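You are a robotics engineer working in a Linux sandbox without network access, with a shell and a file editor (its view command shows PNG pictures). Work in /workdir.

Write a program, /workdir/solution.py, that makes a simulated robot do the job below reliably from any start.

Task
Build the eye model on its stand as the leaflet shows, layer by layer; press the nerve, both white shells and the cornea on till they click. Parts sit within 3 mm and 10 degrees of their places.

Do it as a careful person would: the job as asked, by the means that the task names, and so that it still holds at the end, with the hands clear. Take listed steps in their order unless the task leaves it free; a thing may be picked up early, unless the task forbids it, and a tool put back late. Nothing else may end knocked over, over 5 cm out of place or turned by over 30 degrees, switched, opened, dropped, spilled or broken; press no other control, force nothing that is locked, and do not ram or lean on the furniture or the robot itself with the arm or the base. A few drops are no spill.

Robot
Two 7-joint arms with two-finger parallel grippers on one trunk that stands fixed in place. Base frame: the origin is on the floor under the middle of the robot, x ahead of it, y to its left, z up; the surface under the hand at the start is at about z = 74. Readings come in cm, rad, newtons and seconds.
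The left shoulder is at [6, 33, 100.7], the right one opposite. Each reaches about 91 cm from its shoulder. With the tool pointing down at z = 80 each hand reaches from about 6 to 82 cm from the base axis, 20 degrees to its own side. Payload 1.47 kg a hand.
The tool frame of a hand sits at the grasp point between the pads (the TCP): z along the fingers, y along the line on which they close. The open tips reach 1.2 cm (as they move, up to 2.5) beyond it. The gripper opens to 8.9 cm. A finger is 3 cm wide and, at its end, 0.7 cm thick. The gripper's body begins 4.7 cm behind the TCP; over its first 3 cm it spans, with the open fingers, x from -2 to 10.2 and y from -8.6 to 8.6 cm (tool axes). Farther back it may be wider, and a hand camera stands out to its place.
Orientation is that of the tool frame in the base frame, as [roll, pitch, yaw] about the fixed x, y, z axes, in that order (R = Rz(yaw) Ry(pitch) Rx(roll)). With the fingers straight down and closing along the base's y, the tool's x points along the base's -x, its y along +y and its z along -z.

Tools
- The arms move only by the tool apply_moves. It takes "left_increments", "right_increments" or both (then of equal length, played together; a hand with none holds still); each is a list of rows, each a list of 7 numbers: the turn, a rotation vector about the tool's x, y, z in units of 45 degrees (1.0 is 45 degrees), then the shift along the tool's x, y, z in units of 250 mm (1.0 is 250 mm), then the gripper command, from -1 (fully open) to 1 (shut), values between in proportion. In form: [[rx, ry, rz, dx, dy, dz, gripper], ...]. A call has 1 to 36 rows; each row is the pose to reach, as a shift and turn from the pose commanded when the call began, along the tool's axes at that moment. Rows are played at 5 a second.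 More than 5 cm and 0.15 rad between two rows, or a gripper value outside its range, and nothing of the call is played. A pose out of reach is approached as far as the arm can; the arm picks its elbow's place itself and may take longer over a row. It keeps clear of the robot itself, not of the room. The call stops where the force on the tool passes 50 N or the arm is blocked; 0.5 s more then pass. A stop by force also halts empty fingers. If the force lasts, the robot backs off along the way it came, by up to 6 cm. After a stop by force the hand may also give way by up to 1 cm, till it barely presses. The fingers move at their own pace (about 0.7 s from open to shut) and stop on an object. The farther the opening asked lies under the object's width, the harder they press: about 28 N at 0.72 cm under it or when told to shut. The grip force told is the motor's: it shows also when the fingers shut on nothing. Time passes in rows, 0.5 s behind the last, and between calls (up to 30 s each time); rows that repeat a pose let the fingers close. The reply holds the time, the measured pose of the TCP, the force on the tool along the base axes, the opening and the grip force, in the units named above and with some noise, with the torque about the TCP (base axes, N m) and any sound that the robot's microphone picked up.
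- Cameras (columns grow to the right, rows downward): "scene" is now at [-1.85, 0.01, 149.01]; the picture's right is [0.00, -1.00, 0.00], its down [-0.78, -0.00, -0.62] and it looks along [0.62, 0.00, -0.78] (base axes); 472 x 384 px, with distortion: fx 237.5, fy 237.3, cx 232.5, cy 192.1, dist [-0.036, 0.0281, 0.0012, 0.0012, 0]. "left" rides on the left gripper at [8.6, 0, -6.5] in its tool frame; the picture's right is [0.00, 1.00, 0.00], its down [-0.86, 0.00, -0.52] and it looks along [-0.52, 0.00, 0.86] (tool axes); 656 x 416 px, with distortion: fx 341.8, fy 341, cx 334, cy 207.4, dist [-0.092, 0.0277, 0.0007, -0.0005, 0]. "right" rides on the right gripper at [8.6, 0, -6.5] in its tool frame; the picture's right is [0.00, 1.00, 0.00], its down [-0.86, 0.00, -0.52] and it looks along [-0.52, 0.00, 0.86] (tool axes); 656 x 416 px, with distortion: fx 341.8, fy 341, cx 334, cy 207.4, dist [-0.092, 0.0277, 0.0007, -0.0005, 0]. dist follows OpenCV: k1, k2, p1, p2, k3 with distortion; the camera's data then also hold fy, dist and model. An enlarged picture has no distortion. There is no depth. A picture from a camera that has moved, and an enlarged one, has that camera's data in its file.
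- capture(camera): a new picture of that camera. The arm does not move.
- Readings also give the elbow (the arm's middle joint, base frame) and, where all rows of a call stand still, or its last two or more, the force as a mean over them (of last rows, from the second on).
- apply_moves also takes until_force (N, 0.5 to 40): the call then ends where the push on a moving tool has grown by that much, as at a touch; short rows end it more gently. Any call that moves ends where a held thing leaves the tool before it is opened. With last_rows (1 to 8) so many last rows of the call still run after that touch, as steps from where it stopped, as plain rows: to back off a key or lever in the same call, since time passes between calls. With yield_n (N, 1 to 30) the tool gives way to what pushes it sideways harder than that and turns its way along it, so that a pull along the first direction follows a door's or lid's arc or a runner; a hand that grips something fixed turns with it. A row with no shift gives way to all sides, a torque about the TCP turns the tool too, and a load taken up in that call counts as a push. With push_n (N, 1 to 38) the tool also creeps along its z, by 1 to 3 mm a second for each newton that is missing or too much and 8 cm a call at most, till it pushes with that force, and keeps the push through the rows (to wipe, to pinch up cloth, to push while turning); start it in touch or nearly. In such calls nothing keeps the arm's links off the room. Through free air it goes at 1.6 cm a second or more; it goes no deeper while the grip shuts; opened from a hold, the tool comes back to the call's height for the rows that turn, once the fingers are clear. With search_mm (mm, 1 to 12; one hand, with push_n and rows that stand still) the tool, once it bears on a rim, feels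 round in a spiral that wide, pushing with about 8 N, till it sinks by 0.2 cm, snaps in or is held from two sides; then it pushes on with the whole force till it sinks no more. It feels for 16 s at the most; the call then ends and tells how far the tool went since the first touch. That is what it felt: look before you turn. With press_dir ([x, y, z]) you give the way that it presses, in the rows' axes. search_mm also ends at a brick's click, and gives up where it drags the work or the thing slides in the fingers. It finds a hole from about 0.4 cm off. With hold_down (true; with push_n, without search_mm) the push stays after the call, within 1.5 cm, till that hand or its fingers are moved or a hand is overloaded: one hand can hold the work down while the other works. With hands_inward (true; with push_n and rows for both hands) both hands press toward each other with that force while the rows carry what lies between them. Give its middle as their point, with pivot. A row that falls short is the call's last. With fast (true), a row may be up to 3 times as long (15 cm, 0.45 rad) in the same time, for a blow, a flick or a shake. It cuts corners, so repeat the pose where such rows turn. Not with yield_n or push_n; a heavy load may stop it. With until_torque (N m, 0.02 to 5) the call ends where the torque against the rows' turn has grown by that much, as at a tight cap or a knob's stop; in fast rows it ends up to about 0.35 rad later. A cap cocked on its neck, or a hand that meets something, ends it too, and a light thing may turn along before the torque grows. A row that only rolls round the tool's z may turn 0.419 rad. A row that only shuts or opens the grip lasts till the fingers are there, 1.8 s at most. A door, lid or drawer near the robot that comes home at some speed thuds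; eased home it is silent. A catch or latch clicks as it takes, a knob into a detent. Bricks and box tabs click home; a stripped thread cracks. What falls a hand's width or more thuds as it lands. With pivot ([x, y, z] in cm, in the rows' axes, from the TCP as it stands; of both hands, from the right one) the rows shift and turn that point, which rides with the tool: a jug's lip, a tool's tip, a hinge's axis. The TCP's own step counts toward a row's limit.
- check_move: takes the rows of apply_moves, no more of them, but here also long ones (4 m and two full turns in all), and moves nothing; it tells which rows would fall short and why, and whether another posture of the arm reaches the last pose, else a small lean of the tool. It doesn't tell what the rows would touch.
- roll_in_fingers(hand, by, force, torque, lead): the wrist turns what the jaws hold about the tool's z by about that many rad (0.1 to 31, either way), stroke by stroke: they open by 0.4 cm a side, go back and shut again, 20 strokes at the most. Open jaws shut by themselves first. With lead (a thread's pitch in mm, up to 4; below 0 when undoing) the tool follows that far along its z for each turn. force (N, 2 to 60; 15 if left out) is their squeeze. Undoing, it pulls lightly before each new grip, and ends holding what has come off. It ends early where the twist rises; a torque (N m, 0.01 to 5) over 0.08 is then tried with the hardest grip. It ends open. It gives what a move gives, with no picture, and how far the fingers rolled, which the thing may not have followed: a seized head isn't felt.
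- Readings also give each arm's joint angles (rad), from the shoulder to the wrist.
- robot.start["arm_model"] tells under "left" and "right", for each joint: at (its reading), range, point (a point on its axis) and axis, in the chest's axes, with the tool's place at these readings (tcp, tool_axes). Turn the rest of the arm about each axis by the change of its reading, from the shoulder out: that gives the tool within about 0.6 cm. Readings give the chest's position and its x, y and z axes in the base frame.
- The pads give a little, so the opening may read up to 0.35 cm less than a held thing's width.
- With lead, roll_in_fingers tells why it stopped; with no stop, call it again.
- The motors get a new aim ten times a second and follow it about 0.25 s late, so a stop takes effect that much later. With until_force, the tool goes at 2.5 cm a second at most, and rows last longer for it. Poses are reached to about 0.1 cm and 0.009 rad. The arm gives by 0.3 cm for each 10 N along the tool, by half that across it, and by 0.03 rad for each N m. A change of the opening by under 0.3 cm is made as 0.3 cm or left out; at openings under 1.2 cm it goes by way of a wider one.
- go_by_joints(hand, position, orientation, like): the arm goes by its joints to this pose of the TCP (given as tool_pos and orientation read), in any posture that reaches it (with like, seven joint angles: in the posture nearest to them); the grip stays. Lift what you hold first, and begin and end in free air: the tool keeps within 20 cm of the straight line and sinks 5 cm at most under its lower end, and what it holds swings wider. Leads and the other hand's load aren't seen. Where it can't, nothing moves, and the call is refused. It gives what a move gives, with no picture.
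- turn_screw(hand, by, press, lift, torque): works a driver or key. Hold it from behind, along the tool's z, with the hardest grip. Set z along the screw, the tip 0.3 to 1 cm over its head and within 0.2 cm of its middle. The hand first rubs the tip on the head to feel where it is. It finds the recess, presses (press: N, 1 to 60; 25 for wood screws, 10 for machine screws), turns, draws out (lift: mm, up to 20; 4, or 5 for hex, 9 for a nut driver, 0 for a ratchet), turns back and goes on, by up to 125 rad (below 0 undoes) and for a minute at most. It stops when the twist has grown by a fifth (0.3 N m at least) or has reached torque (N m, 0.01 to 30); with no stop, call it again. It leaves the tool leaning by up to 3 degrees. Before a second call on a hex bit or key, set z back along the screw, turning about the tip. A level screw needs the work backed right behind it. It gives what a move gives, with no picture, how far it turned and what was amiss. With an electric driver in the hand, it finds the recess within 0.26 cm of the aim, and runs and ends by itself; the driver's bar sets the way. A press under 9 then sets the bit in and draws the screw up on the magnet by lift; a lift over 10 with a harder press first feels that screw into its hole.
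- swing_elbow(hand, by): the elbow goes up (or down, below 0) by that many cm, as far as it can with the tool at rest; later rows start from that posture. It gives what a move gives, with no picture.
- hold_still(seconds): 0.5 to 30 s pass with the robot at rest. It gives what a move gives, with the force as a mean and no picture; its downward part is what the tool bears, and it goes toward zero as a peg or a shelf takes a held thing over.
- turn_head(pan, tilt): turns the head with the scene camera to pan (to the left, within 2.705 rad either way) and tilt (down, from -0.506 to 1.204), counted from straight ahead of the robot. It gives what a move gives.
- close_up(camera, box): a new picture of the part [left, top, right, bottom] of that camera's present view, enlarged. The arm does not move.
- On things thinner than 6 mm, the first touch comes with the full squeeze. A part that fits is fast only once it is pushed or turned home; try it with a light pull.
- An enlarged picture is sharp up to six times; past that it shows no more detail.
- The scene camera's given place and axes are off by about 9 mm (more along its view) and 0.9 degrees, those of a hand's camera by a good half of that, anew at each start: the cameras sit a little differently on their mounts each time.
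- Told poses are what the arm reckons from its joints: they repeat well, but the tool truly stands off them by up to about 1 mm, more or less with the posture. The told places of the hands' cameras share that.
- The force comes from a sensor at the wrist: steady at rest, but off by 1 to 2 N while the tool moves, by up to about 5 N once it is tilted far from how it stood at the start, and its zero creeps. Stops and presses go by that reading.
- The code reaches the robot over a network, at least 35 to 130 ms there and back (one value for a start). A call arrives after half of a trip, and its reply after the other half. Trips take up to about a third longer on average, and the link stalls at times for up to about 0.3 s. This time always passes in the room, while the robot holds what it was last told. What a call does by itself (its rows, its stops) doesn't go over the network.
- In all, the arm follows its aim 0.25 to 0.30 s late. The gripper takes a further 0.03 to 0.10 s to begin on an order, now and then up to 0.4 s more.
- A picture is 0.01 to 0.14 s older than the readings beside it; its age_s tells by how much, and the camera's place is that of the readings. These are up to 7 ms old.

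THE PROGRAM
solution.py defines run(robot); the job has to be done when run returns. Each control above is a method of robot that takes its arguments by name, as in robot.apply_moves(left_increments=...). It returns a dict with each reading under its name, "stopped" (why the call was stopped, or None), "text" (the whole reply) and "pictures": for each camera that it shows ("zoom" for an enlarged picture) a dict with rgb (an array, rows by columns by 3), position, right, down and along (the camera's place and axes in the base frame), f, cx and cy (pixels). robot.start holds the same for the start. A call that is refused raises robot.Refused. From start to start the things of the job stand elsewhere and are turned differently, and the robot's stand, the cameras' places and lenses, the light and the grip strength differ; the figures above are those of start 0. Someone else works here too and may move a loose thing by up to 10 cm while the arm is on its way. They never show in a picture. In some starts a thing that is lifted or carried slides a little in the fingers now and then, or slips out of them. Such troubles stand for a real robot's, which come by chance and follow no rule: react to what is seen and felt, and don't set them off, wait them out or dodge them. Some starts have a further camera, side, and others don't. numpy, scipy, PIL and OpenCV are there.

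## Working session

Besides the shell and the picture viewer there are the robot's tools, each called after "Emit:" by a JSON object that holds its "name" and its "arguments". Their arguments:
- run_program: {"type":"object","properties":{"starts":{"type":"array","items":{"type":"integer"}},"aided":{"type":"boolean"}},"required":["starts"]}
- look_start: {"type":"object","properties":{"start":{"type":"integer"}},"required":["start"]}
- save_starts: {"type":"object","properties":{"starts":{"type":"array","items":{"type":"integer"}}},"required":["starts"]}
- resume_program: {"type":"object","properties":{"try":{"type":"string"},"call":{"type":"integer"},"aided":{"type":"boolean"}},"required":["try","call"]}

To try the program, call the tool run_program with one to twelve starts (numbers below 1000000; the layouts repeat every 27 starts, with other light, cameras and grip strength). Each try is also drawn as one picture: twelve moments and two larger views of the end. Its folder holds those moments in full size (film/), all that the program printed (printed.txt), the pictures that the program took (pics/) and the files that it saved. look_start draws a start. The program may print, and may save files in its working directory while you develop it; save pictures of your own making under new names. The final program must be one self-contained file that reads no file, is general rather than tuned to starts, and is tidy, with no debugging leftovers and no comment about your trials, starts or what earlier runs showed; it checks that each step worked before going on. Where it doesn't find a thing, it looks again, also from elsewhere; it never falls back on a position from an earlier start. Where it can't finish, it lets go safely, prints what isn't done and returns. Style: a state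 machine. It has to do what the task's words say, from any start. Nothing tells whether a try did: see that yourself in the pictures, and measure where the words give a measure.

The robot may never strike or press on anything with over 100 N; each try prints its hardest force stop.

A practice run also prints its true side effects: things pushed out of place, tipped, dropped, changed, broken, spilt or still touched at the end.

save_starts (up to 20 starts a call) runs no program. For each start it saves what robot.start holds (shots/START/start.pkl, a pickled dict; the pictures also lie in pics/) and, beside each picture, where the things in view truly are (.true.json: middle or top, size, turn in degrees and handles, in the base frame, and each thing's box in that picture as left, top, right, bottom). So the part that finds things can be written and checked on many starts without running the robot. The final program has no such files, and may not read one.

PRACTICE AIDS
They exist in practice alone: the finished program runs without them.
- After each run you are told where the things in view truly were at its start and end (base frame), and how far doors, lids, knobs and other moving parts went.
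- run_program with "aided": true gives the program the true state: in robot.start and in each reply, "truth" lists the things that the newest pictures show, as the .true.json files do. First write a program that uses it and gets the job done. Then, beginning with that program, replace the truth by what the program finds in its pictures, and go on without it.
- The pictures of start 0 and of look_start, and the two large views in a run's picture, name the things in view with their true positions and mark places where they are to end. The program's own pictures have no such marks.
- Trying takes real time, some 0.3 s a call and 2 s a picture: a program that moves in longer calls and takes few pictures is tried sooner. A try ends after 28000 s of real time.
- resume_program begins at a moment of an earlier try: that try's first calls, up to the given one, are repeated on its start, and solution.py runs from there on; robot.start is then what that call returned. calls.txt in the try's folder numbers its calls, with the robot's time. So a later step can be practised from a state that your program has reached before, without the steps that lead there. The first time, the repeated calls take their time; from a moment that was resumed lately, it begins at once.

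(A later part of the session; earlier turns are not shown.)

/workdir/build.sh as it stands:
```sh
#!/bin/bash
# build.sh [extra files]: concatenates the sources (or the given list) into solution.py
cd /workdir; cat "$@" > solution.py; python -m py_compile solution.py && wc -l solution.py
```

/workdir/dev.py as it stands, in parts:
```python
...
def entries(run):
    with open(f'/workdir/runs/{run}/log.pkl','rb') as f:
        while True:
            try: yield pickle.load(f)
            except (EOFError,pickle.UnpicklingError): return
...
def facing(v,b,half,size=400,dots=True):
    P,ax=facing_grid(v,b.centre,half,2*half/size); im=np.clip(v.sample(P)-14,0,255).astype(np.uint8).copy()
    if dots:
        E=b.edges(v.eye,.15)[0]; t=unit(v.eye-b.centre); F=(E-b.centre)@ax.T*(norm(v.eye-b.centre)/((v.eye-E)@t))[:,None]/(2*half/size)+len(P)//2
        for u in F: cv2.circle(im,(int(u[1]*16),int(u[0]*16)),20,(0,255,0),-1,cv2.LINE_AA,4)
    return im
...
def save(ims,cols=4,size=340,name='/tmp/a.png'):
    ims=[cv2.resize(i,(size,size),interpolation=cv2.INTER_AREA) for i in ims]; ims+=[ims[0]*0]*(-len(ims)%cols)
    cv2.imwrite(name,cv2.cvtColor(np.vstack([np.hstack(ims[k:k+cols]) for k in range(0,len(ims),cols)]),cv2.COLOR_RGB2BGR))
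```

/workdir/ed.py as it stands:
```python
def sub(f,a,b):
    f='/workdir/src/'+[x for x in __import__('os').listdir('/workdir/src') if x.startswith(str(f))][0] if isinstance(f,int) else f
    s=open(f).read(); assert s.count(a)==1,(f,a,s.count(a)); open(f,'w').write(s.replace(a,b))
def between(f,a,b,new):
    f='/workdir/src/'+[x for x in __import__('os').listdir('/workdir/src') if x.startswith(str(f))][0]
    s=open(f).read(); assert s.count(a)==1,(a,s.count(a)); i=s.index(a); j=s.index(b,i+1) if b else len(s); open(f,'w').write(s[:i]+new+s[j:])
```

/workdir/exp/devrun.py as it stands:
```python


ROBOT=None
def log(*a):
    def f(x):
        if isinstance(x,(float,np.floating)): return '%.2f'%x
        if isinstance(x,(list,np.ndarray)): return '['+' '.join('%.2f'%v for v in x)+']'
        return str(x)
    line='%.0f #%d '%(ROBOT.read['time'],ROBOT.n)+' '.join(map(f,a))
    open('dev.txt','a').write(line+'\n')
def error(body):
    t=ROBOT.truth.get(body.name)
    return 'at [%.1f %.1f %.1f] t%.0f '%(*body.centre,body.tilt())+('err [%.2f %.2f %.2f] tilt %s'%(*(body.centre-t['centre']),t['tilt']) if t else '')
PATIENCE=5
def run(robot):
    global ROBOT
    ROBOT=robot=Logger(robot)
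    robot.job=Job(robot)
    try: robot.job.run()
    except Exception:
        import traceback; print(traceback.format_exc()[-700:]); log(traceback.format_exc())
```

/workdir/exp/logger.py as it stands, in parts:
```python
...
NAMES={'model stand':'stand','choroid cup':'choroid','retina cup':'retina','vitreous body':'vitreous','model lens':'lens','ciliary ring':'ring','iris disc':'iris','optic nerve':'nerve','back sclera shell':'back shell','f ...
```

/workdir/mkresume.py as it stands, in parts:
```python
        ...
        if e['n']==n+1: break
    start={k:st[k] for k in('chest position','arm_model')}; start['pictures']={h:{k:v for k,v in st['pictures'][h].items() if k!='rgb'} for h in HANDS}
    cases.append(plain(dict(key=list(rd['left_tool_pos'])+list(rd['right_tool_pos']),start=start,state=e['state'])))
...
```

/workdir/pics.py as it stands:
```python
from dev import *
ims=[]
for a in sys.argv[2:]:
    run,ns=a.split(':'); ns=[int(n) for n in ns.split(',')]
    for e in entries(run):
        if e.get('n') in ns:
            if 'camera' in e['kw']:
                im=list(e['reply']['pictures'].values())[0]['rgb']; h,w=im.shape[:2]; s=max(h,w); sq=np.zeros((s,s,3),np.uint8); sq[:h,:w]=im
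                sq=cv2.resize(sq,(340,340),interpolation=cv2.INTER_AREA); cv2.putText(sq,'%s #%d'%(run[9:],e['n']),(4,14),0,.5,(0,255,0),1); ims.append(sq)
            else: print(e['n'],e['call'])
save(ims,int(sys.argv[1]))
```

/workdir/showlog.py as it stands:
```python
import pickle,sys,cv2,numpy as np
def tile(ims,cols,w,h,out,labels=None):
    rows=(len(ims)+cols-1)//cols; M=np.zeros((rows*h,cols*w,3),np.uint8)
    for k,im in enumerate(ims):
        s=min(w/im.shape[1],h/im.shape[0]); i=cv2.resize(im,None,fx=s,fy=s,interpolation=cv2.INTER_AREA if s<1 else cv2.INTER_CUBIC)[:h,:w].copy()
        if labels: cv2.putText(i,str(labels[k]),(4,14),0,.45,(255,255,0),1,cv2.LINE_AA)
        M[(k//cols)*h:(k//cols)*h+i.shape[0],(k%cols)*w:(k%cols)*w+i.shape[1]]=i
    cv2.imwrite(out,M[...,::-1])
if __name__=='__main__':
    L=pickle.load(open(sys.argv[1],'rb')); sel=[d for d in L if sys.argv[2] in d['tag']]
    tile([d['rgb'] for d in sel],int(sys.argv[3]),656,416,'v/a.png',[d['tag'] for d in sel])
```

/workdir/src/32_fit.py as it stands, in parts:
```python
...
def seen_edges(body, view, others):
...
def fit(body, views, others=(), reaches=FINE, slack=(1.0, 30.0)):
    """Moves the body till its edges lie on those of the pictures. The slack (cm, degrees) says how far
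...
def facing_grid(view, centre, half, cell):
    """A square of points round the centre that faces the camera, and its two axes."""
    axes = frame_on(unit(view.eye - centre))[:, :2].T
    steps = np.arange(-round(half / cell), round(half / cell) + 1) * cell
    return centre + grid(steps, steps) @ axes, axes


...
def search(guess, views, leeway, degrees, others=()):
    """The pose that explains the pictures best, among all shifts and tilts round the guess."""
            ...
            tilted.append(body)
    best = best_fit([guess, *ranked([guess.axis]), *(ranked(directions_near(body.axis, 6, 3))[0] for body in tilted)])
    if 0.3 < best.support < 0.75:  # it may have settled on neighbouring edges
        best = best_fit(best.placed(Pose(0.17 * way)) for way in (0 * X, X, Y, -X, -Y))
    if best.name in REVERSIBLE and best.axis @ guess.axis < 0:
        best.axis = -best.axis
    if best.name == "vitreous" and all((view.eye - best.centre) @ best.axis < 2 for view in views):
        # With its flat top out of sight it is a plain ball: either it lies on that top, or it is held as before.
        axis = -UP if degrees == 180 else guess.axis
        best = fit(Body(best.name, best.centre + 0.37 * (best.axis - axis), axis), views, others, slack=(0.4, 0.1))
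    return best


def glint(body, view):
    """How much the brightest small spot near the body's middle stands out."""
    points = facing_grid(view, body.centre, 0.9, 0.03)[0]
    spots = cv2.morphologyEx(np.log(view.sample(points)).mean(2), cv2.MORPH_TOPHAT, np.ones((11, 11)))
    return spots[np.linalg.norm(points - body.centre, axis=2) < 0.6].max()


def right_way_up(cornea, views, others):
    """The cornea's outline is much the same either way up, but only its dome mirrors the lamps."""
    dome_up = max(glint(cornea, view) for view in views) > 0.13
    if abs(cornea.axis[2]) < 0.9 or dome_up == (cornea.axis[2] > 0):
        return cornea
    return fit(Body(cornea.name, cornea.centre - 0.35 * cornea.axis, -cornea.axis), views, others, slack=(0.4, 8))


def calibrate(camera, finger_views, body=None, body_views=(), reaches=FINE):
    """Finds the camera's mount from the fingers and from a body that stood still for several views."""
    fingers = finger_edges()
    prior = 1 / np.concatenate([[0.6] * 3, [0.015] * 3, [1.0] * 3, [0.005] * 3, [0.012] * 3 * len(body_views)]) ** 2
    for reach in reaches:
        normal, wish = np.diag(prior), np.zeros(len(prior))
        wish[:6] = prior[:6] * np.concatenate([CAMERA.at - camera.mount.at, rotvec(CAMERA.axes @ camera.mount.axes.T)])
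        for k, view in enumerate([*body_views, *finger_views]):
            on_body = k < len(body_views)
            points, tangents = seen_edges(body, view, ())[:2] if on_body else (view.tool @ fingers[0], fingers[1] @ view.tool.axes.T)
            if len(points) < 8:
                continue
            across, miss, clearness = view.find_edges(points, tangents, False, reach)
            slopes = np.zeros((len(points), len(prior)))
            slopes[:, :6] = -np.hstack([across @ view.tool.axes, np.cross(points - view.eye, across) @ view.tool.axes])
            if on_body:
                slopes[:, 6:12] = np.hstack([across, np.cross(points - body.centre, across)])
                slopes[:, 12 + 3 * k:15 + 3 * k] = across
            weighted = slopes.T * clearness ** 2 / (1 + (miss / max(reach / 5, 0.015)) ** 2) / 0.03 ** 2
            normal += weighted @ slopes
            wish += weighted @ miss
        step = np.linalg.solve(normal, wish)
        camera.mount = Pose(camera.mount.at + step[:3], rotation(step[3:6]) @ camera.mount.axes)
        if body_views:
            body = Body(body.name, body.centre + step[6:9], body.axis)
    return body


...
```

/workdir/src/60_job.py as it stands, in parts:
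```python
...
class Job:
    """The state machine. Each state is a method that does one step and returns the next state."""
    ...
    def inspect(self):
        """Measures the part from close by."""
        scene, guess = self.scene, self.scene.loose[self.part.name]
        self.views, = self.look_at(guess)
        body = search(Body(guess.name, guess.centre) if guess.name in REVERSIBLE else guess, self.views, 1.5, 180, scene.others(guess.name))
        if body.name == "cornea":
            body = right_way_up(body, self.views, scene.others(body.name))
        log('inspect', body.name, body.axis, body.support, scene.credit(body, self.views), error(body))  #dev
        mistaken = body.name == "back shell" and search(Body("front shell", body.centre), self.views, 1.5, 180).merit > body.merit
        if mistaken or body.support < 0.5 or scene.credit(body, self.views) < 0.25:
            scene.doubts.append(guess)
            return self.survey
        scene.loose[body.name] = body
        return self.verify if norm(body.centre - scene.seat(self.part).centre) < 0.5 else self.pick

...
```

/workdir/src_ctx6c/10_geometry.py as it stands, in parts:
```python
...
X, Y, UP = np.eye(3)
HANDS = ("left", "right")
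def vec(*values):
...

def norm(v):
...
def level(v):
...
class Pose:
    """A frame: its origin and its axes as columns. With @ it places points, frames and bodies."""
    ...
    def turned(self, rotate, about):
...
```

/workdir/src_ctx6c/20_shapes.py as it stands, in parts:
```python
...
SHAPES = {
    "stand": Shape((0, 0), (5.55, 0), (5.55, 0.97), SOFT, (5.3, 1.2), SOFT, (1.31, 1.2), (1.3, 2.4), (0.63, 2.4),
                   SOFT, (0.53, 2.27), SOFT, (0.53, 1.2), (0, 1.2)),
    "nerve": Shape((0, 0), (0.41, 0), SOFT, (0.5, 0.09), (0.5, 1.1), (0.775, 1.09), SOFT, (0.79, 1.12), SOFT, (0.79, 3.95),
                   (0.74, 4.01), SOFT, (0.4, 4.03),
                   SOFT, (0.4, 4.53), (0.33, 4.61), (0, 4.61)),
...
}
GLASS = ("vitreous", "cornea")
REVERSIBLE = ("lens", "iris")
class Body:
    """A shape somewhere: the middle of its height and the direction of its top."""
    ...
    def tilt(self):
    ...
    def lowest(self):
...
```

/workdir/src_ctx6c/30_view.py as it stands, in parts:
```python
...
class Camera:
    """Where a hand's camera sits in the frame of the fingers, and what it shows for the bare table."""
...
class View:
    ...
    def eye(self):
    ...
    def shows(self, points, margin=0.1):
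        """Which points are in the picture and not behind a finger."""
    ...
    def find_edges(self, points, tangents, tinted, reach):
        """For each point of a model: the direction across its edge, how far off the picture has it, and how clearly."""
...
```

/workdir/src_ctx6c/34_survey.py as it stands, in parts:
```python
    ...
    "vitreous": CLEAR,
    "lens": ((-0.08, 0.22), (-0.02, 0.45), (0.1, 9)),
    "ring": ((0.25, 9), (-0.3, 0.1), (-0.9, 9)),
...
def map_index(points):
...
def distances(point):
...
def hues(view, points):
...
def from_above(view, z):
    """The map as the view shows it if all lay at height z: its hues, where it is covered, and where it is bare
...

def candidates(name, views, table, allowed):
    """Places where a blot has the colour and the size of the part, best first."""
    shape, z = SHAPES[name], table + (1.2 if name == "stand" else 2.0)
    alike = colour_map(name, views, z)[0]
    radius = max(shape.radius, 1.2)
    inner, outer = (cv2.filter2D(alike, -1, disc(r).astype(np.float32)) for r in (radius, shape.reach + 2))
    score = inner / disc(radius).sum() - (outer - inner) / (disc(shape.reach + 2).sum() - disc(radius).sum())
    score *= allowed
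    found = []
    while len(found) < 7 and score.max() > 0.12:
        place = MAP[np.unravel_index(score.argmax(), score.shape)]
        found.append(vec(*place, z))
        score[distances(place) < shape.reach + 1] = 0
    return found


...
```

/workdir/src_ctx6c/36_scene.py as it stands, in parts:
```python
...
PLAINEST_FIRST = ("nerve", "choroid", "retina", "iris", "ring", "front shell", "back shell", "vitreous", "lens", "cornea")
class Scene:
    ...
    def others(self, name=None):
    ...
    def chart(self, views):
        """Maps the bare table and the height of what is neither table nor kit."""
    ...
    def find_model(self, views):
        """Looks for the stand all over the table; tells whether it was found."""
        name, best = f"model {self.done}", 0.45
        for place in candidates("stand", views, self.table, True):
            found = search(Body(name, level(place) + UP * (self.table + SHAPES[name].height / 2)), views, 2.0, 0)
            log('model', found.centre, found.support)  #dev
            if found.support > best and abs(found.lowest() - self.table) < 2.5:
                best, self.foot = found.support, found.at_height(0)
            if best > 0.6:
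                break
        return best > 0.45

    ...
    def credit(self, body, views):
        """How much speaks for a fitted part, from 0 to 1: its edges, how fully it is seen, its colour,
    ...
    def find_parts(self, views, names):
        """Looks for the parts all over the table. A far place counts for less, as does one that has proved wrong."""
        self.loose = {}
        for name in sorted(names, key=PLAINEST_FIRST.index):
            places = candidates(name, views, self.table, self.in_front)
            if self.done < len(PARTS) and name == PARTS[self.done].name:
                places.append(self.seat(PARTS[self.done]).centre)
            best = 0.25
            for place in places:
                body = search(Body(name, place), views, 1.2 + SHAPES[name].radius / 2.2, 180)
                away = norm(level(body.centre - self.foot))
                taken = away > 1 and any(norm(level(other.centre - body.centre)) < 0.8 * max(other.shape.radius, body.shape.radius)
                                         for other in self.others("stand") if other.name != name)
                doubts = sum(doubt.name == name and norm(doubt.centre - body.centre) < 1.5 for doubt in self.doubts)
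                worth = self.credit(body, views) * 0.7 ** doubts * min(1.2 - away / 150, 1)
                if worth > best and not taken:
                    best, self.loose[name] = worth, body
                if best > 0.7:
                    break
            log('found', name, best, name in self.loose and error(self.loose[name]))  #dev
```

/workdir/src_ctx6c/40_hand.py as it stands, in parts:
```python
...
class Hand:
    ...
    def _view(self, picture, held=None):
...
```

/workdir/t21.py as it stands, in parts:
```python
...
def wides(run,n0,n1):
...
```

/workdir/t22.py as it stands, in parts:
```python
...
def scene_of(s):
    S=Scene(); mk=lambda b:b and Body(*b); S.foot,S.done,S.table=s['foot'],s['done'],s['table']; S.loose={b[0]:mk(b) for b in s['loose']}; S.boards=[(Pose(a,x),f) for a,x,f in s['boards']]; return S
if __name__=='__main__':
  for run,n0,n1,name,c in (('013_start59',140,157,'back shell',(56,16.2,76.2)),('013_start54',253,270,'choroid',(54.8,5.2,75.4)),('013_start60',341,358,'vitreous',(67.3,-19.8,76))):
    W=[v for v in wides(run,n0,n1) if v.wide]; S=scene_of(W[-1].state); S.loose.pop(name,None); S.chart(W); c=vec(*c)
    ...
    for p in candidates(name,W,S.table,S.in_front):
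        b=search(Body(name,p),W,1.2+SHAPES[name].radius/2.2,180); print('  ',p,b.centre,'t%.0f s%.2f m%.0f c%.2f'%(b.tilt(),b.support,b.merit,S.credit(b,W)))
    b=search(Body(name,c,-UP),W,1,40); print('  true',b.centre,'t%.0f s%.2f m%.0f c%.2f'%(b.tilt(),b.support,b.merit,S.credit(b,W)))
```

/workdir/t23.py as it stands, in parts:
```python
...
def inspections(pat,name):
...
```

```bash
cd /workdir && cat > t26.py <<'E'
from dev import *
ims=[]
for e in entries('019_start60'):
    for t in e['reply'].get('truth') or []:
        if t['name']=='vitreous body' and 'camera' in e.get('kw',{}): print(e['n'],t['centre'],t['tilt'],end=' | ')
    if e.get('n') in (27,30,35,40,45,49,61,64,68,72,75,78) and 'camera' not in e['kw']: print('no',e['n'])
print([ (e['n'],e['call'][:3]) for e in entries('019_start60') if 'camera' in e.get('kw',{}) and e['n']<82])
E
python t26.py
```

```text
3 [67.3, -19.8, 76.0] 153 | 6 [67.3, -19.8, 76.0] 153 | 11 [67.3, -19.8, 76.0] 153 | 14 [67.3, -19.8, 76.0] 153 | 19 [67.3, -19.8, 76.0] 153 | 20 [67.3, -19.8, 76.0] 153 | 23 [67.3, -19.8, 76.0] 153 | 24 [67.3, -19.8, 76.0] 153 | 27 [67.3, -19.8, 76.0] 153 | 30 [67.3, -19.8, 76.0] 153 | 35 [67.3, -19.8, 76.0] 153 | 40 [67.5, -19.8, 78.5] 152 | 45 [61.0, -9.4, 91.1] 151 | 46 [61.0, -9.3, 91.1] 151 | 47 [61.0, -9.3, 91.1] 151 | 49 [61.1, -9.3, 86.0] 148 | 52 [59.8, -10.0, 88.9] 142 | no 68
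no 72
[(3, 'cap'), (6, 'cap'), (11, 'cap'), (14, 'cap'), (19, 'clo'), (20, 'clo'), (23, 'clo'), (24, 'clo'), (27, 'clo'), (30, 'clo'), (35, 'clo'), (40, 'clo'), (45, 'clo'), (46, 'clo'), (47, 'clo'), (49, 'clo'), (52, 'clo'), (61, 'clo'), (64, 'clo'), (67, 'cap'), (70, 'cap'), (75, 'cap'), (78, 'cap')]
```

```bash
cd /workdir && python pics.py 4 019_start60:27,30,35,40,49,52,61,64,75,78 && python - <<'E'
from dev import *
for e in entries('019_start60'):
    for t in e['reply'].get('truth') or []:
        if t['name']=='vitreous body' and e.get('n',0)>50: print(e['n'],e['call'],t['centre'],t['tilt'])
E
```

```text
51 apply_moves [59.7, -10.1, 88.6] 142
52 close_up [59.8, -10.0, 88.9] 142
53 check_move [59.8, -10.0, 88.8] 142
54 check_move [59.8, -10.0, 88.8] 142
55 apply_moves [47.3, -16.1, 78.1] 129
56 apply_moves [47.2, -16.0, 76.2] 130
```

View /tmp/a.png

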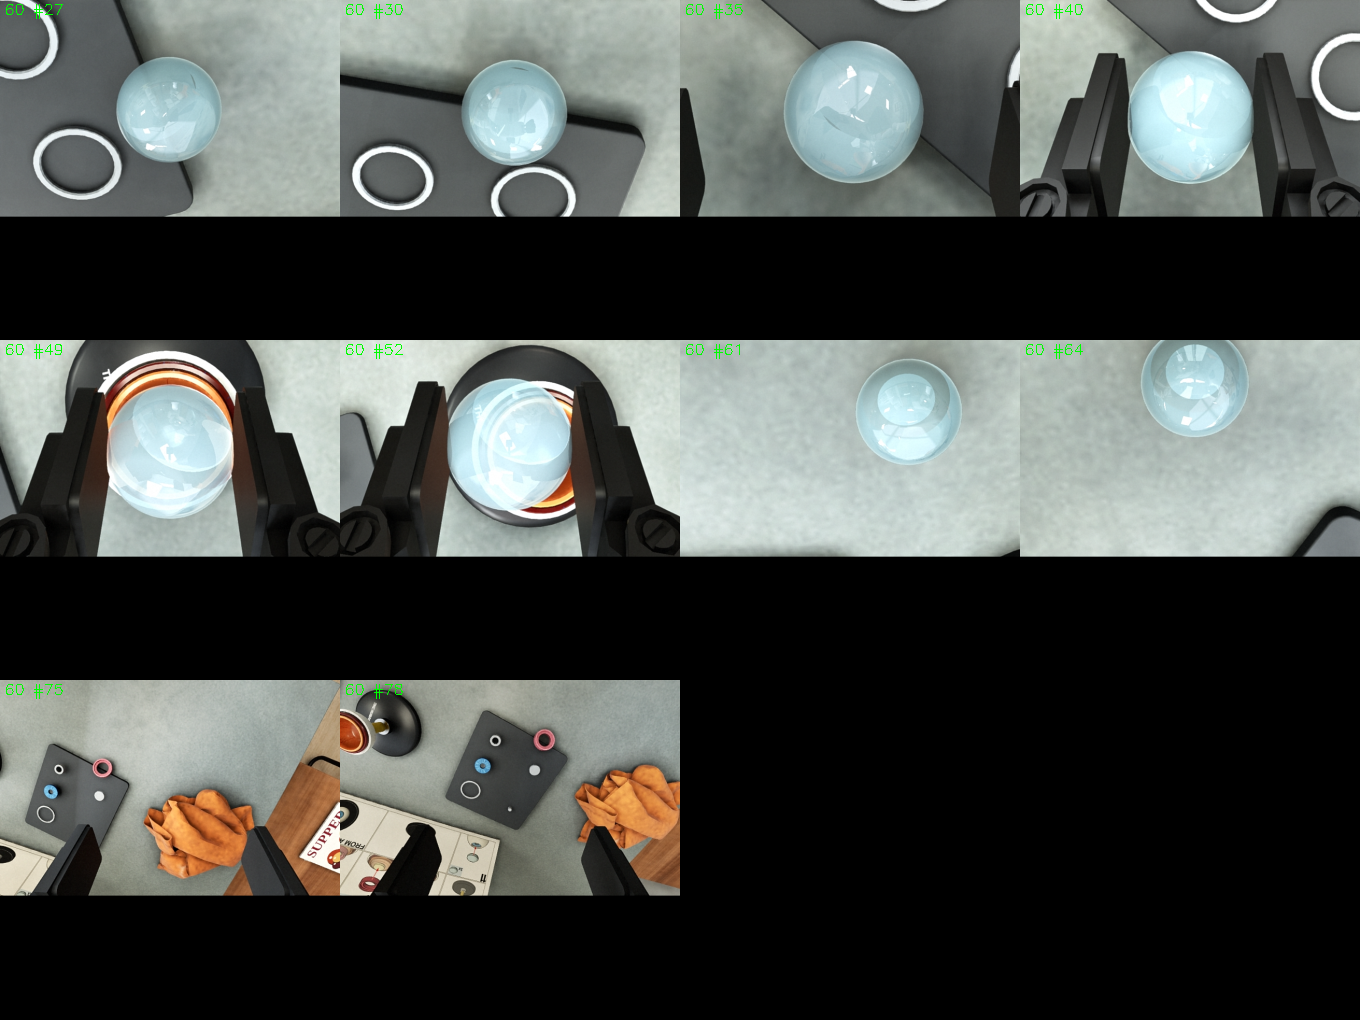

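```bash
cd /workdir && cat > t26.py <<'E'
from t22 import *
import pickle
def wides2(run,base,n0,n1):
    st=next(entries(base))['reply']
    class R: start=st
    job=Job(R); out=[]; E=entries(run); next(E)
    for e in E:
        if n0<e['n']<=n1 and 'camera' in e['kw']:
            s=e['state']; job.link.readings=e['read']; h=job.hands[HANDS.index(e['kw']['camera'])]
            m,white,held,off=s[h.side]; h.camera=Camera(); h.camera.mount=Pose(*m); h.camera.white=white
            d=e['reply']['pictures'][h.side if e['call']=='capture' else 'zoom']; v=h._view(d); v.rgb=d['rgb']; v.n=e['n']; v.wide=e['call']=='capture'; v.state=s; out.append(v)
    return out
if __name__=='__main__':
    Z=wides2('019_start60','013_start60',58,64); S=scene_of(Z[-1].state)
    g=S.loose['vitreous']; b=search(Body('vitreous',g.centre),Z,3.5,180); print(g.centre,b.centre,b.tilt(),b.support); c=b.centre
    W=[v for v in wides2('019_start60','013_start60',64,80) if v.wide]; S=scene_of(W[-1].state); S.loose.pop('vitreous',None); S.chart(W); name='vitreous'
    print(name,'bare',[int(from_above(v,S.table+2)[2][map_index(c)]) for v in W],'cov',[int(from_above(v,S.table+2)[1][map_index(c)]) for v in W],'hue',[from_above(v,S.table+2)[0][map_index(c+(1,0,0))] for v in W][:2],S.in_front[map_index(c)])
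    for p in candidates(name,W,S.table,S.in_front):
        b=search(Body(name,p),W,1.2+SHAPES[name].radius/2.2,180); print('  ',p,b.centre,'t%.0f s%.2f m%.0f c%.2f'%(b.tilt(),b.support,b.merit,S.credit(b,W)))
    b=search(Body(name,c),W,1,40); print('  true',b.centre,'t%.0f s%.2f m%.0f c%.2f'%(b.tilt(),b.support,b.merit,S.credit(b,W)))
    cv2.imwrite('/tmp/a.png',cv2.cvtColor(np.hstack([v.rgb for v in W[:2]]),cv2.COLOR_RGB2BGR))
E
python t26.py
```

```text
[ 47.28 -15.72  75.93] [ 46.81 -13.48  75.25] 179.99997331359782 0.6484312143328916
vitreous bare [0, 0, 0, 0] cov [1, 1, 0, 0] hue [array([-0.05, -0.06,  0.37], dtype=float32), array([ 0.01, -0.04,  0.41], dtype=float32)] True
   [ 46.75 -13.5   76.03] [ 46.73 -13.32  74.14] t27 s0.66 m96 c0.18
   [ 53.75 -27.5   76.03] [ 53.46 -28.14  74.36] t16 s0.33 m9 c0.18
   [50.   42.25 76.03] [50.04 42.58 76.34] t58 s0.48 m27 c0.44
   [49.5  38.5  76.03] [49.54 37.55 74.37] t180 s0.05 m-46 c0.03
   [52.   32.75 76.03] [52.65 33.48 74.35] t180 s0.19 m-20 c0.10
   [58.75 16.75 76.03] [56.71 18.44 75.71] t105 s0.19 m-19 c0.06
   [56.   28.   76.03] [57.2  29.62 73.7 ] t68 s0.29 m-2 c0.00
  true [ 46.75 -13.31  74.13] t26 s0.66 m95 c0.17
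```

View /tmp/a.png

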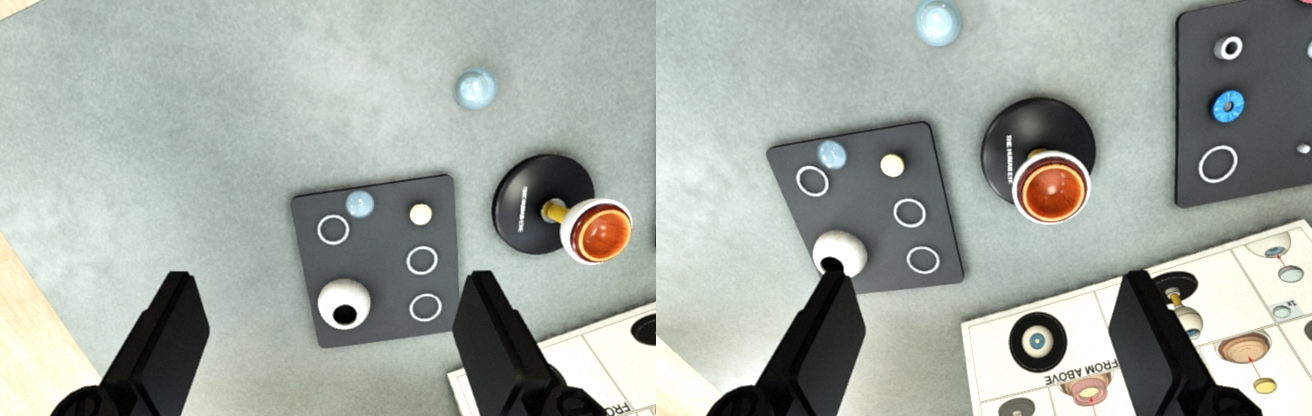

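```bash
cd /workdir && cat > t27.py <<'E'
from t26 import *
from t23 import inspections
def rim(b,vs):
    out=[]
    for v in vs:
        p,t,ti=seen_edges(b,v,()); r=np.linalg.norm(np.cross(p-b.centre,b.axis),axis=1); k=~ti&(r<1.3)
        if k.sum()<5: out.append(-1); continue
        a,m,c=v.find_edges(p[k],t[k],False,.08); out.append((c*np.exp(-.5*(m/.03)**2)).mean())
    return np.array(out)
ims=[]
cases=[(run,wides(run,a,b),l.split()[-1]) for run,a,b,l in inspections('01[234]_*','vitreous')]+[('019',wides2('019_start60','013_start60',a,b),t) for a,b,t in((24,30,'153'),(58,64,'180'))]
for run,vs,tt in cases:
    S=scene_of(vs[-1].state); g=S.loose['vitreous']; b=search(g,vs,1.5 if tt!='180' else 3.5,180,S.others('vitreous'))
    ball=b.centre+.52*b.axis
    dn=fit(Body('vitreous',ball+.52*UP,-UP),vs,S.others('vitreous'),slack=(.4,.1))
    print(run,'true',tt,'t%.0f s%.2f m%.0f'%(b.tilt(),b.support,b.merit),rim(b,vs),'down s%.2f m%.0f'%(dn.support,dn.merit),'low %.2f'%(b.lowest()-S.table))
    if len(ims)<12 or tt not in('0','1'): ims+=[facing(v,b,2.3,300,0) for v in vs]
save(ims[-24:],6,230)
E
python t27.py
```

```text
012_start28 true 0 t1 s0.89 m164 [-1 -1] down s0.86 m100 low 0.69
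012_start29 true 0 t1 s0.85 m152 [-1 -1] down s0.80 m90 low 0.68
012_start35 true 0 t1 s0.84 m149 [-1 -1] down s0.80 m89 low 0.74
012_start36 true 13 t12 s0.82 m144 [-1 -1] down s0.73 m77 low 0.73
012_start37 true 0 t0 s0.74 m121 [-1 -1] down s0.69 m70 low 0.74
012_start38 true 0 t1 s0.84 m151 [-1 -1] down s0.81 m91 low 0.82
012_start39 true 0 t1 s0.86 m159 [-1 -1] down s0.83 m97 low 0.76
012_start40 true 0 t1 s0.85 m151 [-1 -1] down s0.81 m92 low 0.72
013_start57 true 0 t0 s0.88 m158 [-1 -1] down s0.84 m96 low 0.75
013_start57 true 0 t0 s0.88 m162 [-1 -1] down s0.85 m98 low 0.76
013_start58 true 8 t7 s0.73 m118 [-1 -1] down s0.64 m61 low 0.92
013_start60 true 0 t1 s0.82 m148 [-1 -1] down s0.77 m84 low 0.76
013_start60 true 153 t180 s0.66 m64 [-1 -1] down s0.66 m64 low 0.41
013_start60 true 153 t180 s0.63 m59 [-1 -1] down s0.63 m58 low 0.36
013_start60 true 153 t180 s0.15 m-28 [-1 -1] down s0.15 m-27 low 0.63
013_start61 true 0 t1 s0.78 m137 [-1 -1] down s0.79 m88 low 0.82
013_start67 true 0 t1 s0.87 m158 [-1 -1] down s0.82 m94 low 0.69
013_start67 true 0 t1 s0.86 m155 [-1 -1] down s0.80 m89 low 0.66
014_start81 true 0 t0 s0.77 m130 [-1 -1] down s0.76 m81 low 0.89
014_start81 true 0 t2 s0.72 m119 [-1 -1] down s0.62 m58 low -0.15
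014_start84 true 0 t1 s0.84 m153 [-1 -1] down s0.82 m95 low 0.83
014_start84 true 0 t0 s0.79 m134 [-1 -1] down s0.72 m75 low -0.08
014_start86 true 0 t2 s0.74 m122 [-1 -1] down s0.64 m62 low 0.71
014_start86 true 0 t0 s0.74 m123 [-1 -1] down s0.66 m65 low -0.08
014_start92 true 0 t1 s0.84 m154 [-1 -1] down s0.80 m89 low 0.74
014_start92 true 0 t1 s0.70 m111 [-1 -1] down s0.62 m58 low -0.10
019 true 153 t30 s0.54 m73 [-1 -1] down s0.71 m74 low -0.26
019 true 180 t28 s0.51 m57 [-1 -1] down s0.65 m55 low -1.05
```

View /tmp/a.png

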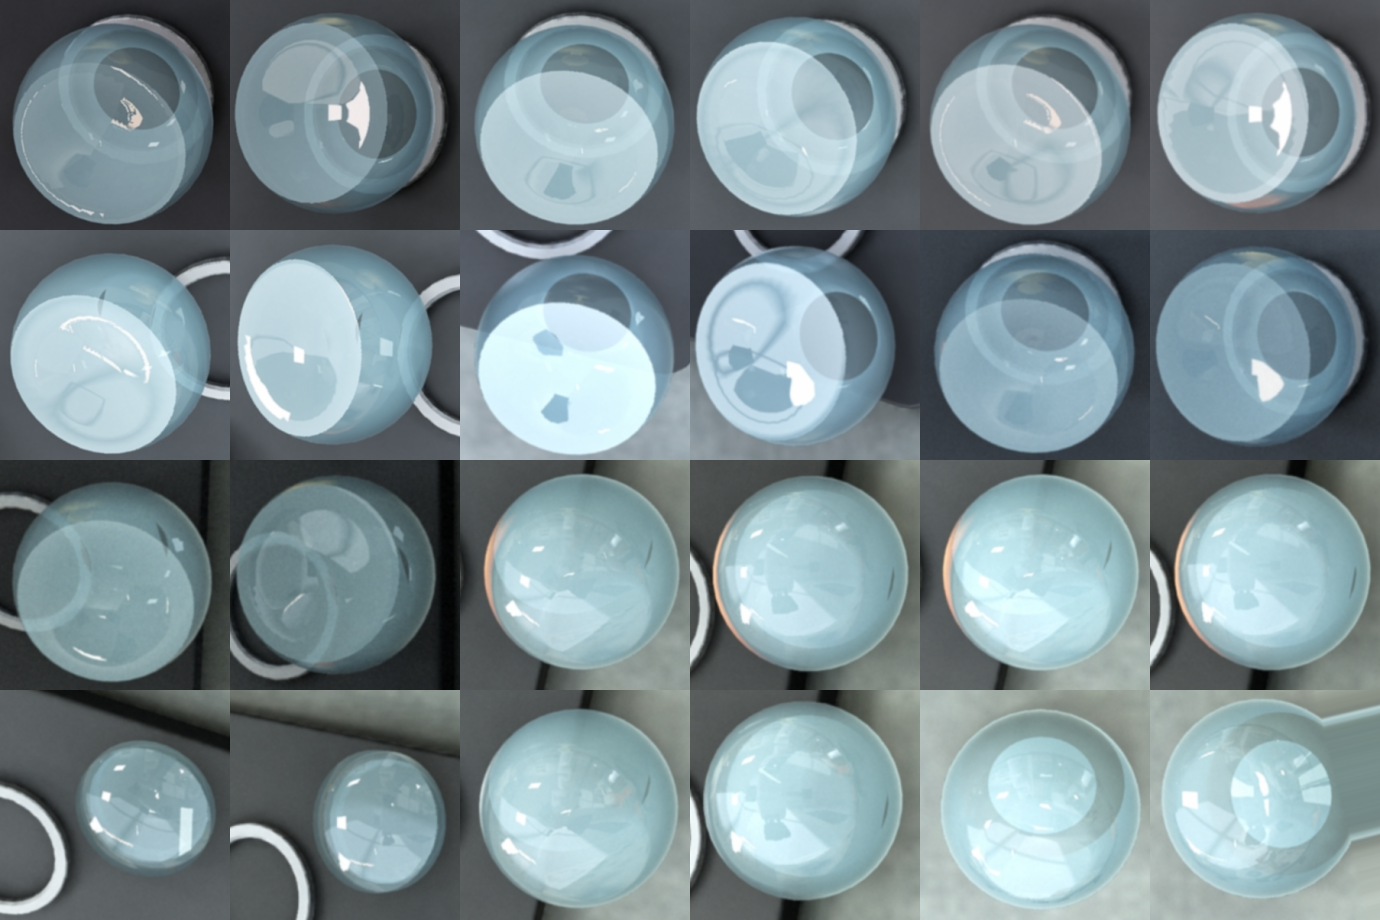

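```bash
cd /workdir && python - <<'E'
from ed import *
between(32,'def right_way_up','def calibrate(camera, finger_views,','''def turned(body, axis, views, others=()):
    """A glass part with this axis instead, and with about the same outline."""
    return fit(Body(body.name, body.centre + GLASS[body.name] * (body.axis - axis), axis), views, others, slack=(0.4, 1))


def right_way_up(body, views, others):
    """Glass parts have much the same outline either way up. But from close by only the upright
    vitreous body shows the rim of its flat top, and only the cornea's dome mirrors the lamps."""
    if body.name == "vitreous":
        ball = turned(body, -UP, views, others)
        return ball if ball.support > body.support + 0.08 else body
    if body.name == "cornea" and abs(body.axis[2]) > 0.9:
        dome_up = max(glint(body, view) for view in views) > 0.13
        return body if dome_up == (body.axis[2] > 0) else turned(body, -body.axis, views, others)
    return body


''')
sub(32,'''        axis = -UP if degrees == 180 else guess.axis
        best = fit(Body(best.name, best.centre + 0.37 * (best.axis - axis), axis), views, others, slack=(0.4, 0.1))
''','''        best = turned(best, -UP if degrees == 180 else guess.axis, views, others)
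''')
sub(20,'GLASS = ("vitreous", "cornea")','GLASS = {"vitreous": 0.4, "cornea": -0.17}  # how far over its middle the middle of its outline lies')
sub(60,'''        if body.name == "cornea":
            body = right_way_up(body, self.views, scene.others(body.name))
''','''        body = right_way_up(body, self.views, scene.others(body.name))
''')
sub(36,'''                away = norm(level(body.centre - self.foot))
''','''                if name == "vitreous" and body.lowest() < self.table - 0.7:
                    body = max(body, turned(body, -UP, views), key=lambda one: self.credit(one, views))
                away = norm(level(body.centre - self.foot))
''')
E
cat > t27.py <<'E'
from t26 import *
from t23 import inspections
for name in('vitreous','cornea'):
  cases=[(run,wides(run,a,b),l.split()[-1]) for run,a,b,l in inspections('01[34]_*',name)]+[('019',wides2('019_start60','013_start60',a,b),t) for a,b,t in((24,30,'153'),(58,64,'180')) if name=='vitreous']
  for run,vs,tt in cases:
    S=scene_of(vs[-1].state); g=S.loose[name]; b=search(g,vs,1.5 if run!='019' else 3.5,180,S.others(name)); r=right_way_up(b,vs,S.others(name))
    print(run[-2:],tt,'>%.0f s%.2f c%.2f'%(r.tilt(),r.support,S.credit(r,vs)),end=' | ')
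  print()
W=[v for v in wides2('019_start60','013_start60',64,80) if v.wide]; S=scene_of(W[-1].state); S.chart(W); S.find_parts(W,['iris','ring','front shell','vitreous','lens','cornea']); print({k:(b.centre,round(b.tilt())) for k,b in S.loose.items()})
E
python t27.py
```

```text
57 0 >0 s0.88 c0.88 | 57 0 >0 s0.88 c0.87 | 58 8 >7 s0.73 c0.72 | 60 0 >1 s0.82 c0.82 | 60 153 >180 s0.64 c0.44 | 60 153 >180 s0.61 c0.43 | 60 153 >180 s0.14 c0.10 | 61 0 >1 s0.78 c0.78 | 67 0 >1 s0.87 c0.87 | 67 0 >1 s0.86 c0.86 | 81 0 >0 s0.77 c0.77 | 81 0 >2 s0.72 c0.72 | 84 0 >1 s0.84 c0.84 | 84 0 >0 s0.79 c0.79 | 86 0 >2 s0.74 c0.74 | 86 0 >0 s0.74 c0.74 | 92 0 >1 s0.84 c0.84 | 92 0 >1 s0.70 c0.70 | 19 153 >180 s0.69 c0.48 | 19 180 >180 s0.65 c0.45 | 
57 0 >0 s0.89 c0.89 | 58 9 >9 s0.79 c0.78 | 61 0 >1 s0.83 c0.83 | 67 0 >0 s0.87 c0.87 | 81 0 >1 s0.87 c0.86 | 81 180 >179 s0.81 c0.57 | 82 0 >0 s0.92 c0.92 | 82 180 >179 s0.88 c0.62 | 84 0 >0 s0.89 c0.89 | 84 90 >91 s0.78 c0.66 | 84 0 >1 s0.89 c0.89 | 86 0 >0 s0.82 c0.82 | 86 180 >178 s0.85 c0.59 | 88 0 >1 s0.87 c0.87 | 88 180 >179 s0.85 c0.59 | 89 0 >1 s0.84 c0.84 | 89 90 >91 s0.81 c0.69 | 89 0 >1 s0.90 c0.90 | 92 35 >34 s0.79 c0.74 | 92 90 >91 s0.81 c0.69 | 92 0 >0 s0.91 c0.91 | 94 0 >1 s0.83 c0.83 | 94 0 >0 s0.87 c0.87 | 
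{'iris': (array([61.84,  8.51, 75.82]), 1), 'ring': (array([53.91, 16.83, 75.22]), 20), 'front shell': (array([ 64.29, -33.12,  76.18]), 1), 'vitreous': (array([ 46.86, -13.43,  74.87]), 180), 'lens': (array([ 77.99, -17.54,  75.2 ]), 49), 'cornea': (array([ 53.67, -27.45,  76.22]), 4)}
```

```bash
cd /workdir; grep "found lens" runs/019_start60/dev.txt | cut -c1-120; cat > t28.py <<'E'
from t26 import *
W=[v for v in wides2('019_start60','013_start60',64,80) if v.wide]; S=scene_of(W[-1].state); S.chart(W); name='lens'
for p in candidates(name,W,S.table,S.in_front):
    b=search(Body(name,p),W,1.2+SHAPES[name].radius/2.2,180); print('  ',p,b.centre,'t%.0f s%.2f m%.0f c%.2f'%(b.tilt(),b.support,b.merit,S.credit(b,W)))
c=vec(56.6,-22.3,76); print([(from_above(v,S.table+2)[0][map_index(c)],int(from_above(v,S.table+2)[2][map_index(c)])) for v in W], S.in_front[map_index(c)])
print([v.camera.white for v in W])
E
python t28.py
```

```text
450 #16 found lens 0.82 at [56.7 -22.2 76.2] t11 err [0.07 0.10 0.17] tilt 0
556 #80 found lens 0.39 at [78.0 -17.5 75.2] t49 err [21.39 4.76 -0.80] tilt 0
613 #124 found lens 0.77 at [56.7 -22.2 76.2] t4 err [0.06 0.06 0.16] tilt 0
674 #167 found lens 0.78 at [56.6 -22.3 76.2] t6 err [0.02 0.04 0.21] tilt 0
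738 #209 found lens 0.78 at [56.7 -22.3 76.1] t5 err [0.07 0.02 0.11] tilt 0
   [ 25.   -50.75  76.03] [ 24.69 -49.57  75.33] t43 s0.62 m9 c0.00
   [ 69.25 -64.75  76.03] [ 68.27 -64.93  75.86] t16 s0.52 m10 c0.42
   [ 78.5  -18.    76.03] [ 77.99 -17.54  75.2 ] t49 s0.56 m21 c0.39
   [ 72.25 -64.75  76.03] [ 71.39 -64.98  75.82] t19 s0.37 m6 c0.36
   [ 78.5  -23.    76.03] [ 79.28 -23.31  73.87] t49 s0.49 m26 c0.19
   [78.25 -1.75 76.03] [76.87 -2.24 76.08] t44 s0.58 m45 c0.35
   [ 78.5  -13.    76.03] [ 79.21 -14.71  76.47] t27 s0.65 m53 c0.13
[(array([ 0.06, -0.04,  0.43], dtype=float32), 0), (array([0.06, 0.01, 0.41], dtype=float32), 0), (array([-0.01, -0.01,  0.2 ], dtype=float32), 0), (array([-0.02, -0.  , -0.31], dtype=float32), 0)] True
[array([5.14, 5.2 , 5.15]), array([5.14, 5.2 , 5.15]), array([5.08, 5.1 , 5.04]), array([5.08, 5.1 , 5.04])]
```

```bash
cd /workdir && cat t18.py && cat > t29.py <<'E'
from t26 import *
import glob
# hue of each part at its true place in all surveys of the logged runs
for name in ('lens',):
  H=[]
  for f in sorted(glob.glob('runs/01[234]_*')):
    run=f[5:]; T={}
    W=[v for v in wides(run,0,36) if v.wide]
    for e in entries(run):
        for t in e['reply'].get('truth') or []: T.setdefault(NAMES.get(t['name']),t)
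        if e.get('n',0)>30: break
    cams={}
    s=W[-1].state; c=vec(*T[name]['centre'])+UP*.3
    out=[]
    for v in W[:4]:
        side='left' if v.eye[1]>0 else 'right'; m,white,_,_=s[side]; v.camera.white=white; v.camera.mount=Pose(*m)
        if v.shows(c[None])[0] and side=='right': out.append(hues(v,facing_grid(v,c,.5,.1)[0]).mean((0,1)))
    print(run,np.array(out).ravel())
E
python t29.py
```

```text
from dev import *
import dev
rng=np.random.default_rng(int(sys.argv[2])); amp=float(sys.argv[3])
RUNS=RUNS5+['010_start27','010_start28','010_start30','010_start32']
for run in RUNS[int(sys.argv[1])::2]:
    views,cams,T=load(run)
    W=[v for v in views if v.wide and ('survey' in v.tag or run[:3]!='005' and v.n<19)]
    for h in HANDS:
        own=[v for v in W if v.side==h]; calibrate_roughly(cams[h],own); cams[h].white=table_colour(own,74)+amp*rng.uniform(-1,1,3)+2*amp*rng.uniform(-1,1)
    t0=time.time(); S=Scene(); ok=S.find_model(W); S.boards=find_boards(W,74,S.foot); S.chart(W)
    L=[]; dev.log=lambda *a:L.append(a); S.find_parts(W,[p.name for p in PARTS]); S.chart(W); t1=time.time(); dev.log=lambda *a:None
    o=['stand %.1f'%norm(S.on_stand('stand').centre-T['stand']['centre'])]
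    for p in PARTS:
        e=norm(S.loose[p.name].centre-T[p.name]['centre']) if p.name in S.loose else 99
        if e>.9: o.append('%s ERR %.1f'%(p.name,e))
    for p,f in S.boards:
        tr=T[HANDS[FIXTURES.index(f)]+' model board']; o.append('B %.1f %.0f'%(norm(level(p.at-tr['centre'])),heading(p.axes[:,0])-tr['yaw']-90))
    print(run,'|'.join(o),'min %s %.2f'%min((l[1:3] for l in L),key=lambda x:x[1]),'%.0fs'%(t1-t0),flush=True)
012_start28 [0.07 0.18 0.46 0.08 0.23 0.44]
012_start29 [0.06 0.08 0.39 0.06 0.1  0.38]
012_start35 [0.07 0.14 0.45 0.07 0.13 0.45]
012_start36 [0.06 0.08 0.33 0.06 0.12 0.33]
012_start37 [0.07 0.06 0.4  0.07 0.06 0.4 ]
012_start38 [0.1  0.18 0.44 0.1  0.18 0.43]
012_start39 [0.1  0.2  0.5  0.09 0.17 0.58]
012_start40 [0.06 0.14 0.39 0.07 0.14 0.34]
013_start54 [0.1  0.13 0.59 0.1  0.16 0.54]
013_start57 [0.   0.07 0.47 0.01 0.11 0.42]
013_start58 [0.1  0.19 0.62 0.1  0.22 0.55]
013_start59 [0.06 0.15 0.54 0.05 0.13 0.56]
013_start60 [0.06 0.02 0.41 0.06 0.04 0.4 ]
013_start61 [0.11 0.21 0.26 0.11 0.23 0.31]
013_start65 [0.05 0.19 0.57 0.04 0.17 0.6 ]
013_start67 [0.08 0.18 0.38 0.09 0.21 0.37]
014_start81 [0.12 0.18 0.57 0.12 0.18 0.65]
014_start82 [0.08 0.15 0.52 0.08 0.16 0.5 ]
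014_start84 [0.06 0.14 0.42 0.06 0.16 0.4 ]
014_start86 [0.03 0.13 0.44 0.06 0.13 0.41]
014_start88 [0.08 0.18 0.43 0.08 0.19 0.39]
014_start89 [0.09 0.19 0.47 0.09 0.18 0.44]
014_start92 [0.04 0.11 0.4  0.03 0.05 0.42]
014_start94 [0.09 0.17 0.38 0.09 0.2  0.41]
```

```bash
cd /workdir && python - <<'E'
from ed import *
sub(34,'"lens": ((-0.08, 0.22), (-0.02, 0.45), (0.1, 9)),','"lens": ((-0.08, 0.22), (-0.06, 0.45), (0.1, 9)),')
sub(36,'''        self.loose = {}
        for name in sorted(names, key=PLAINEST_FIRST.index):
            places = candidates(name, views, self.table, self.in_front)
''','''        self.loose, likely = {}, self.in_front * np.clip(1.7 - distances(self.foot) / 50, 0.4, 1)
        for name in sorted(names, key=PLAINEST_FIRST.index):
            places = candidates(name, views, self.table, likely)
''')
sub(34,'def candidates(name, views, table, allowed):','def candidates(name, views, table, likely=1.0):')
sub(34,'    score *= allowed\n','    score *= likely\n')
sub(36,'candidates("stand", views, self.table, True)','candidates("stand", views, self.table)')
E
python t27.py | tail -1; (python t18.py 0 1 0.03 > /tmp/s0.txt & python t18.py 1 1 0.03 > /tmp/s1.txt; wait); cat /tmp/s0.txt /tmp/s1.txt
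```

```text
{'iris': (array([61.84,  8.51, 75.82]), 1), 'ring': (array([53.91, 16.83, 75.22]), 20), 'front shell': (array([ 64.29, -33.12,  76.18]), 1), 'vitreous': (array([ 46.86, -13.43,  74.87]), 180), 'lens': (array([ 56.7 , -22.23,  76.14]), 9), 'cornea': (array([ 53.67, -27.45,  76.22]), 4)}
005_start27 stand 0.2|back shell ERR 1.4|B 0.3 0|B 0.2 -0 min choroid 0.52 19s
005_start29 stand 0.2|B 0.2 0|B 0.3 -0 min choroid 0.54 30s
005_start31 stand 0.1|B 0.1 0|B 0.8 0 min choroid 0.62 20s
005_start34 stand 0.2|vitreous ERR 1.3|B 0.1 0|B 0.2 0 min choroid 0.52 15s
005_start37 stand 0.0|B 0.1 -0|B 0.0 -0 min cornea 0.62 20s
005_start39 stand 0.2|B 0.3 -0|B 0.1 0 min ring 0.60 12s
010_start27 stand 0.2|B 0.3 0|B 0.3 -0 min choroid 0.53 13s
010_start30 stand 0.1|choroid ERR 1.0|B 0.1 -0|B 0.1 -0 min ring 0.59 17s
005_start28 stand 0.2|B 0.2 -0|B 0.2 1 min ring 0.62 13s
005_start30 stand 0.1|B 0.1 -0|B 0.0 -0 min ring 0.65 14s
005_start32 stand 0.1|B 0.3 -0|B 0.0 1 min choroid 0.62 15s
005_start36 stand 0.2|B 0.2 0|B 0.1 0 min ring 0.58 16s
005_start38 stand 0.3|B 0.1 0|B 0.3 0 min choroid 0.55 13s
005_start40 stand 0.0|B 0.1 -0|B 0.2 -1 min nerve 0.59 19s
010_start28 stand 0.2|B 0.2 -0|B 0.2 1 min nerve 0.61 15s
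010_start32 stand 0.3|B 0.3 0|B 0.0 1 min choroid 0.60 15s
```

```bash
cd /workdir && rm -rf src_ctx7a && cp -r src src_ctx7a && sed -i 's/^PATIENCE=5/PATIENCE=8/' exp/devrun.py && ./build.sh src/*.py exp/logger.py exp/devrun.py
```

```text
1915 solution.py
```

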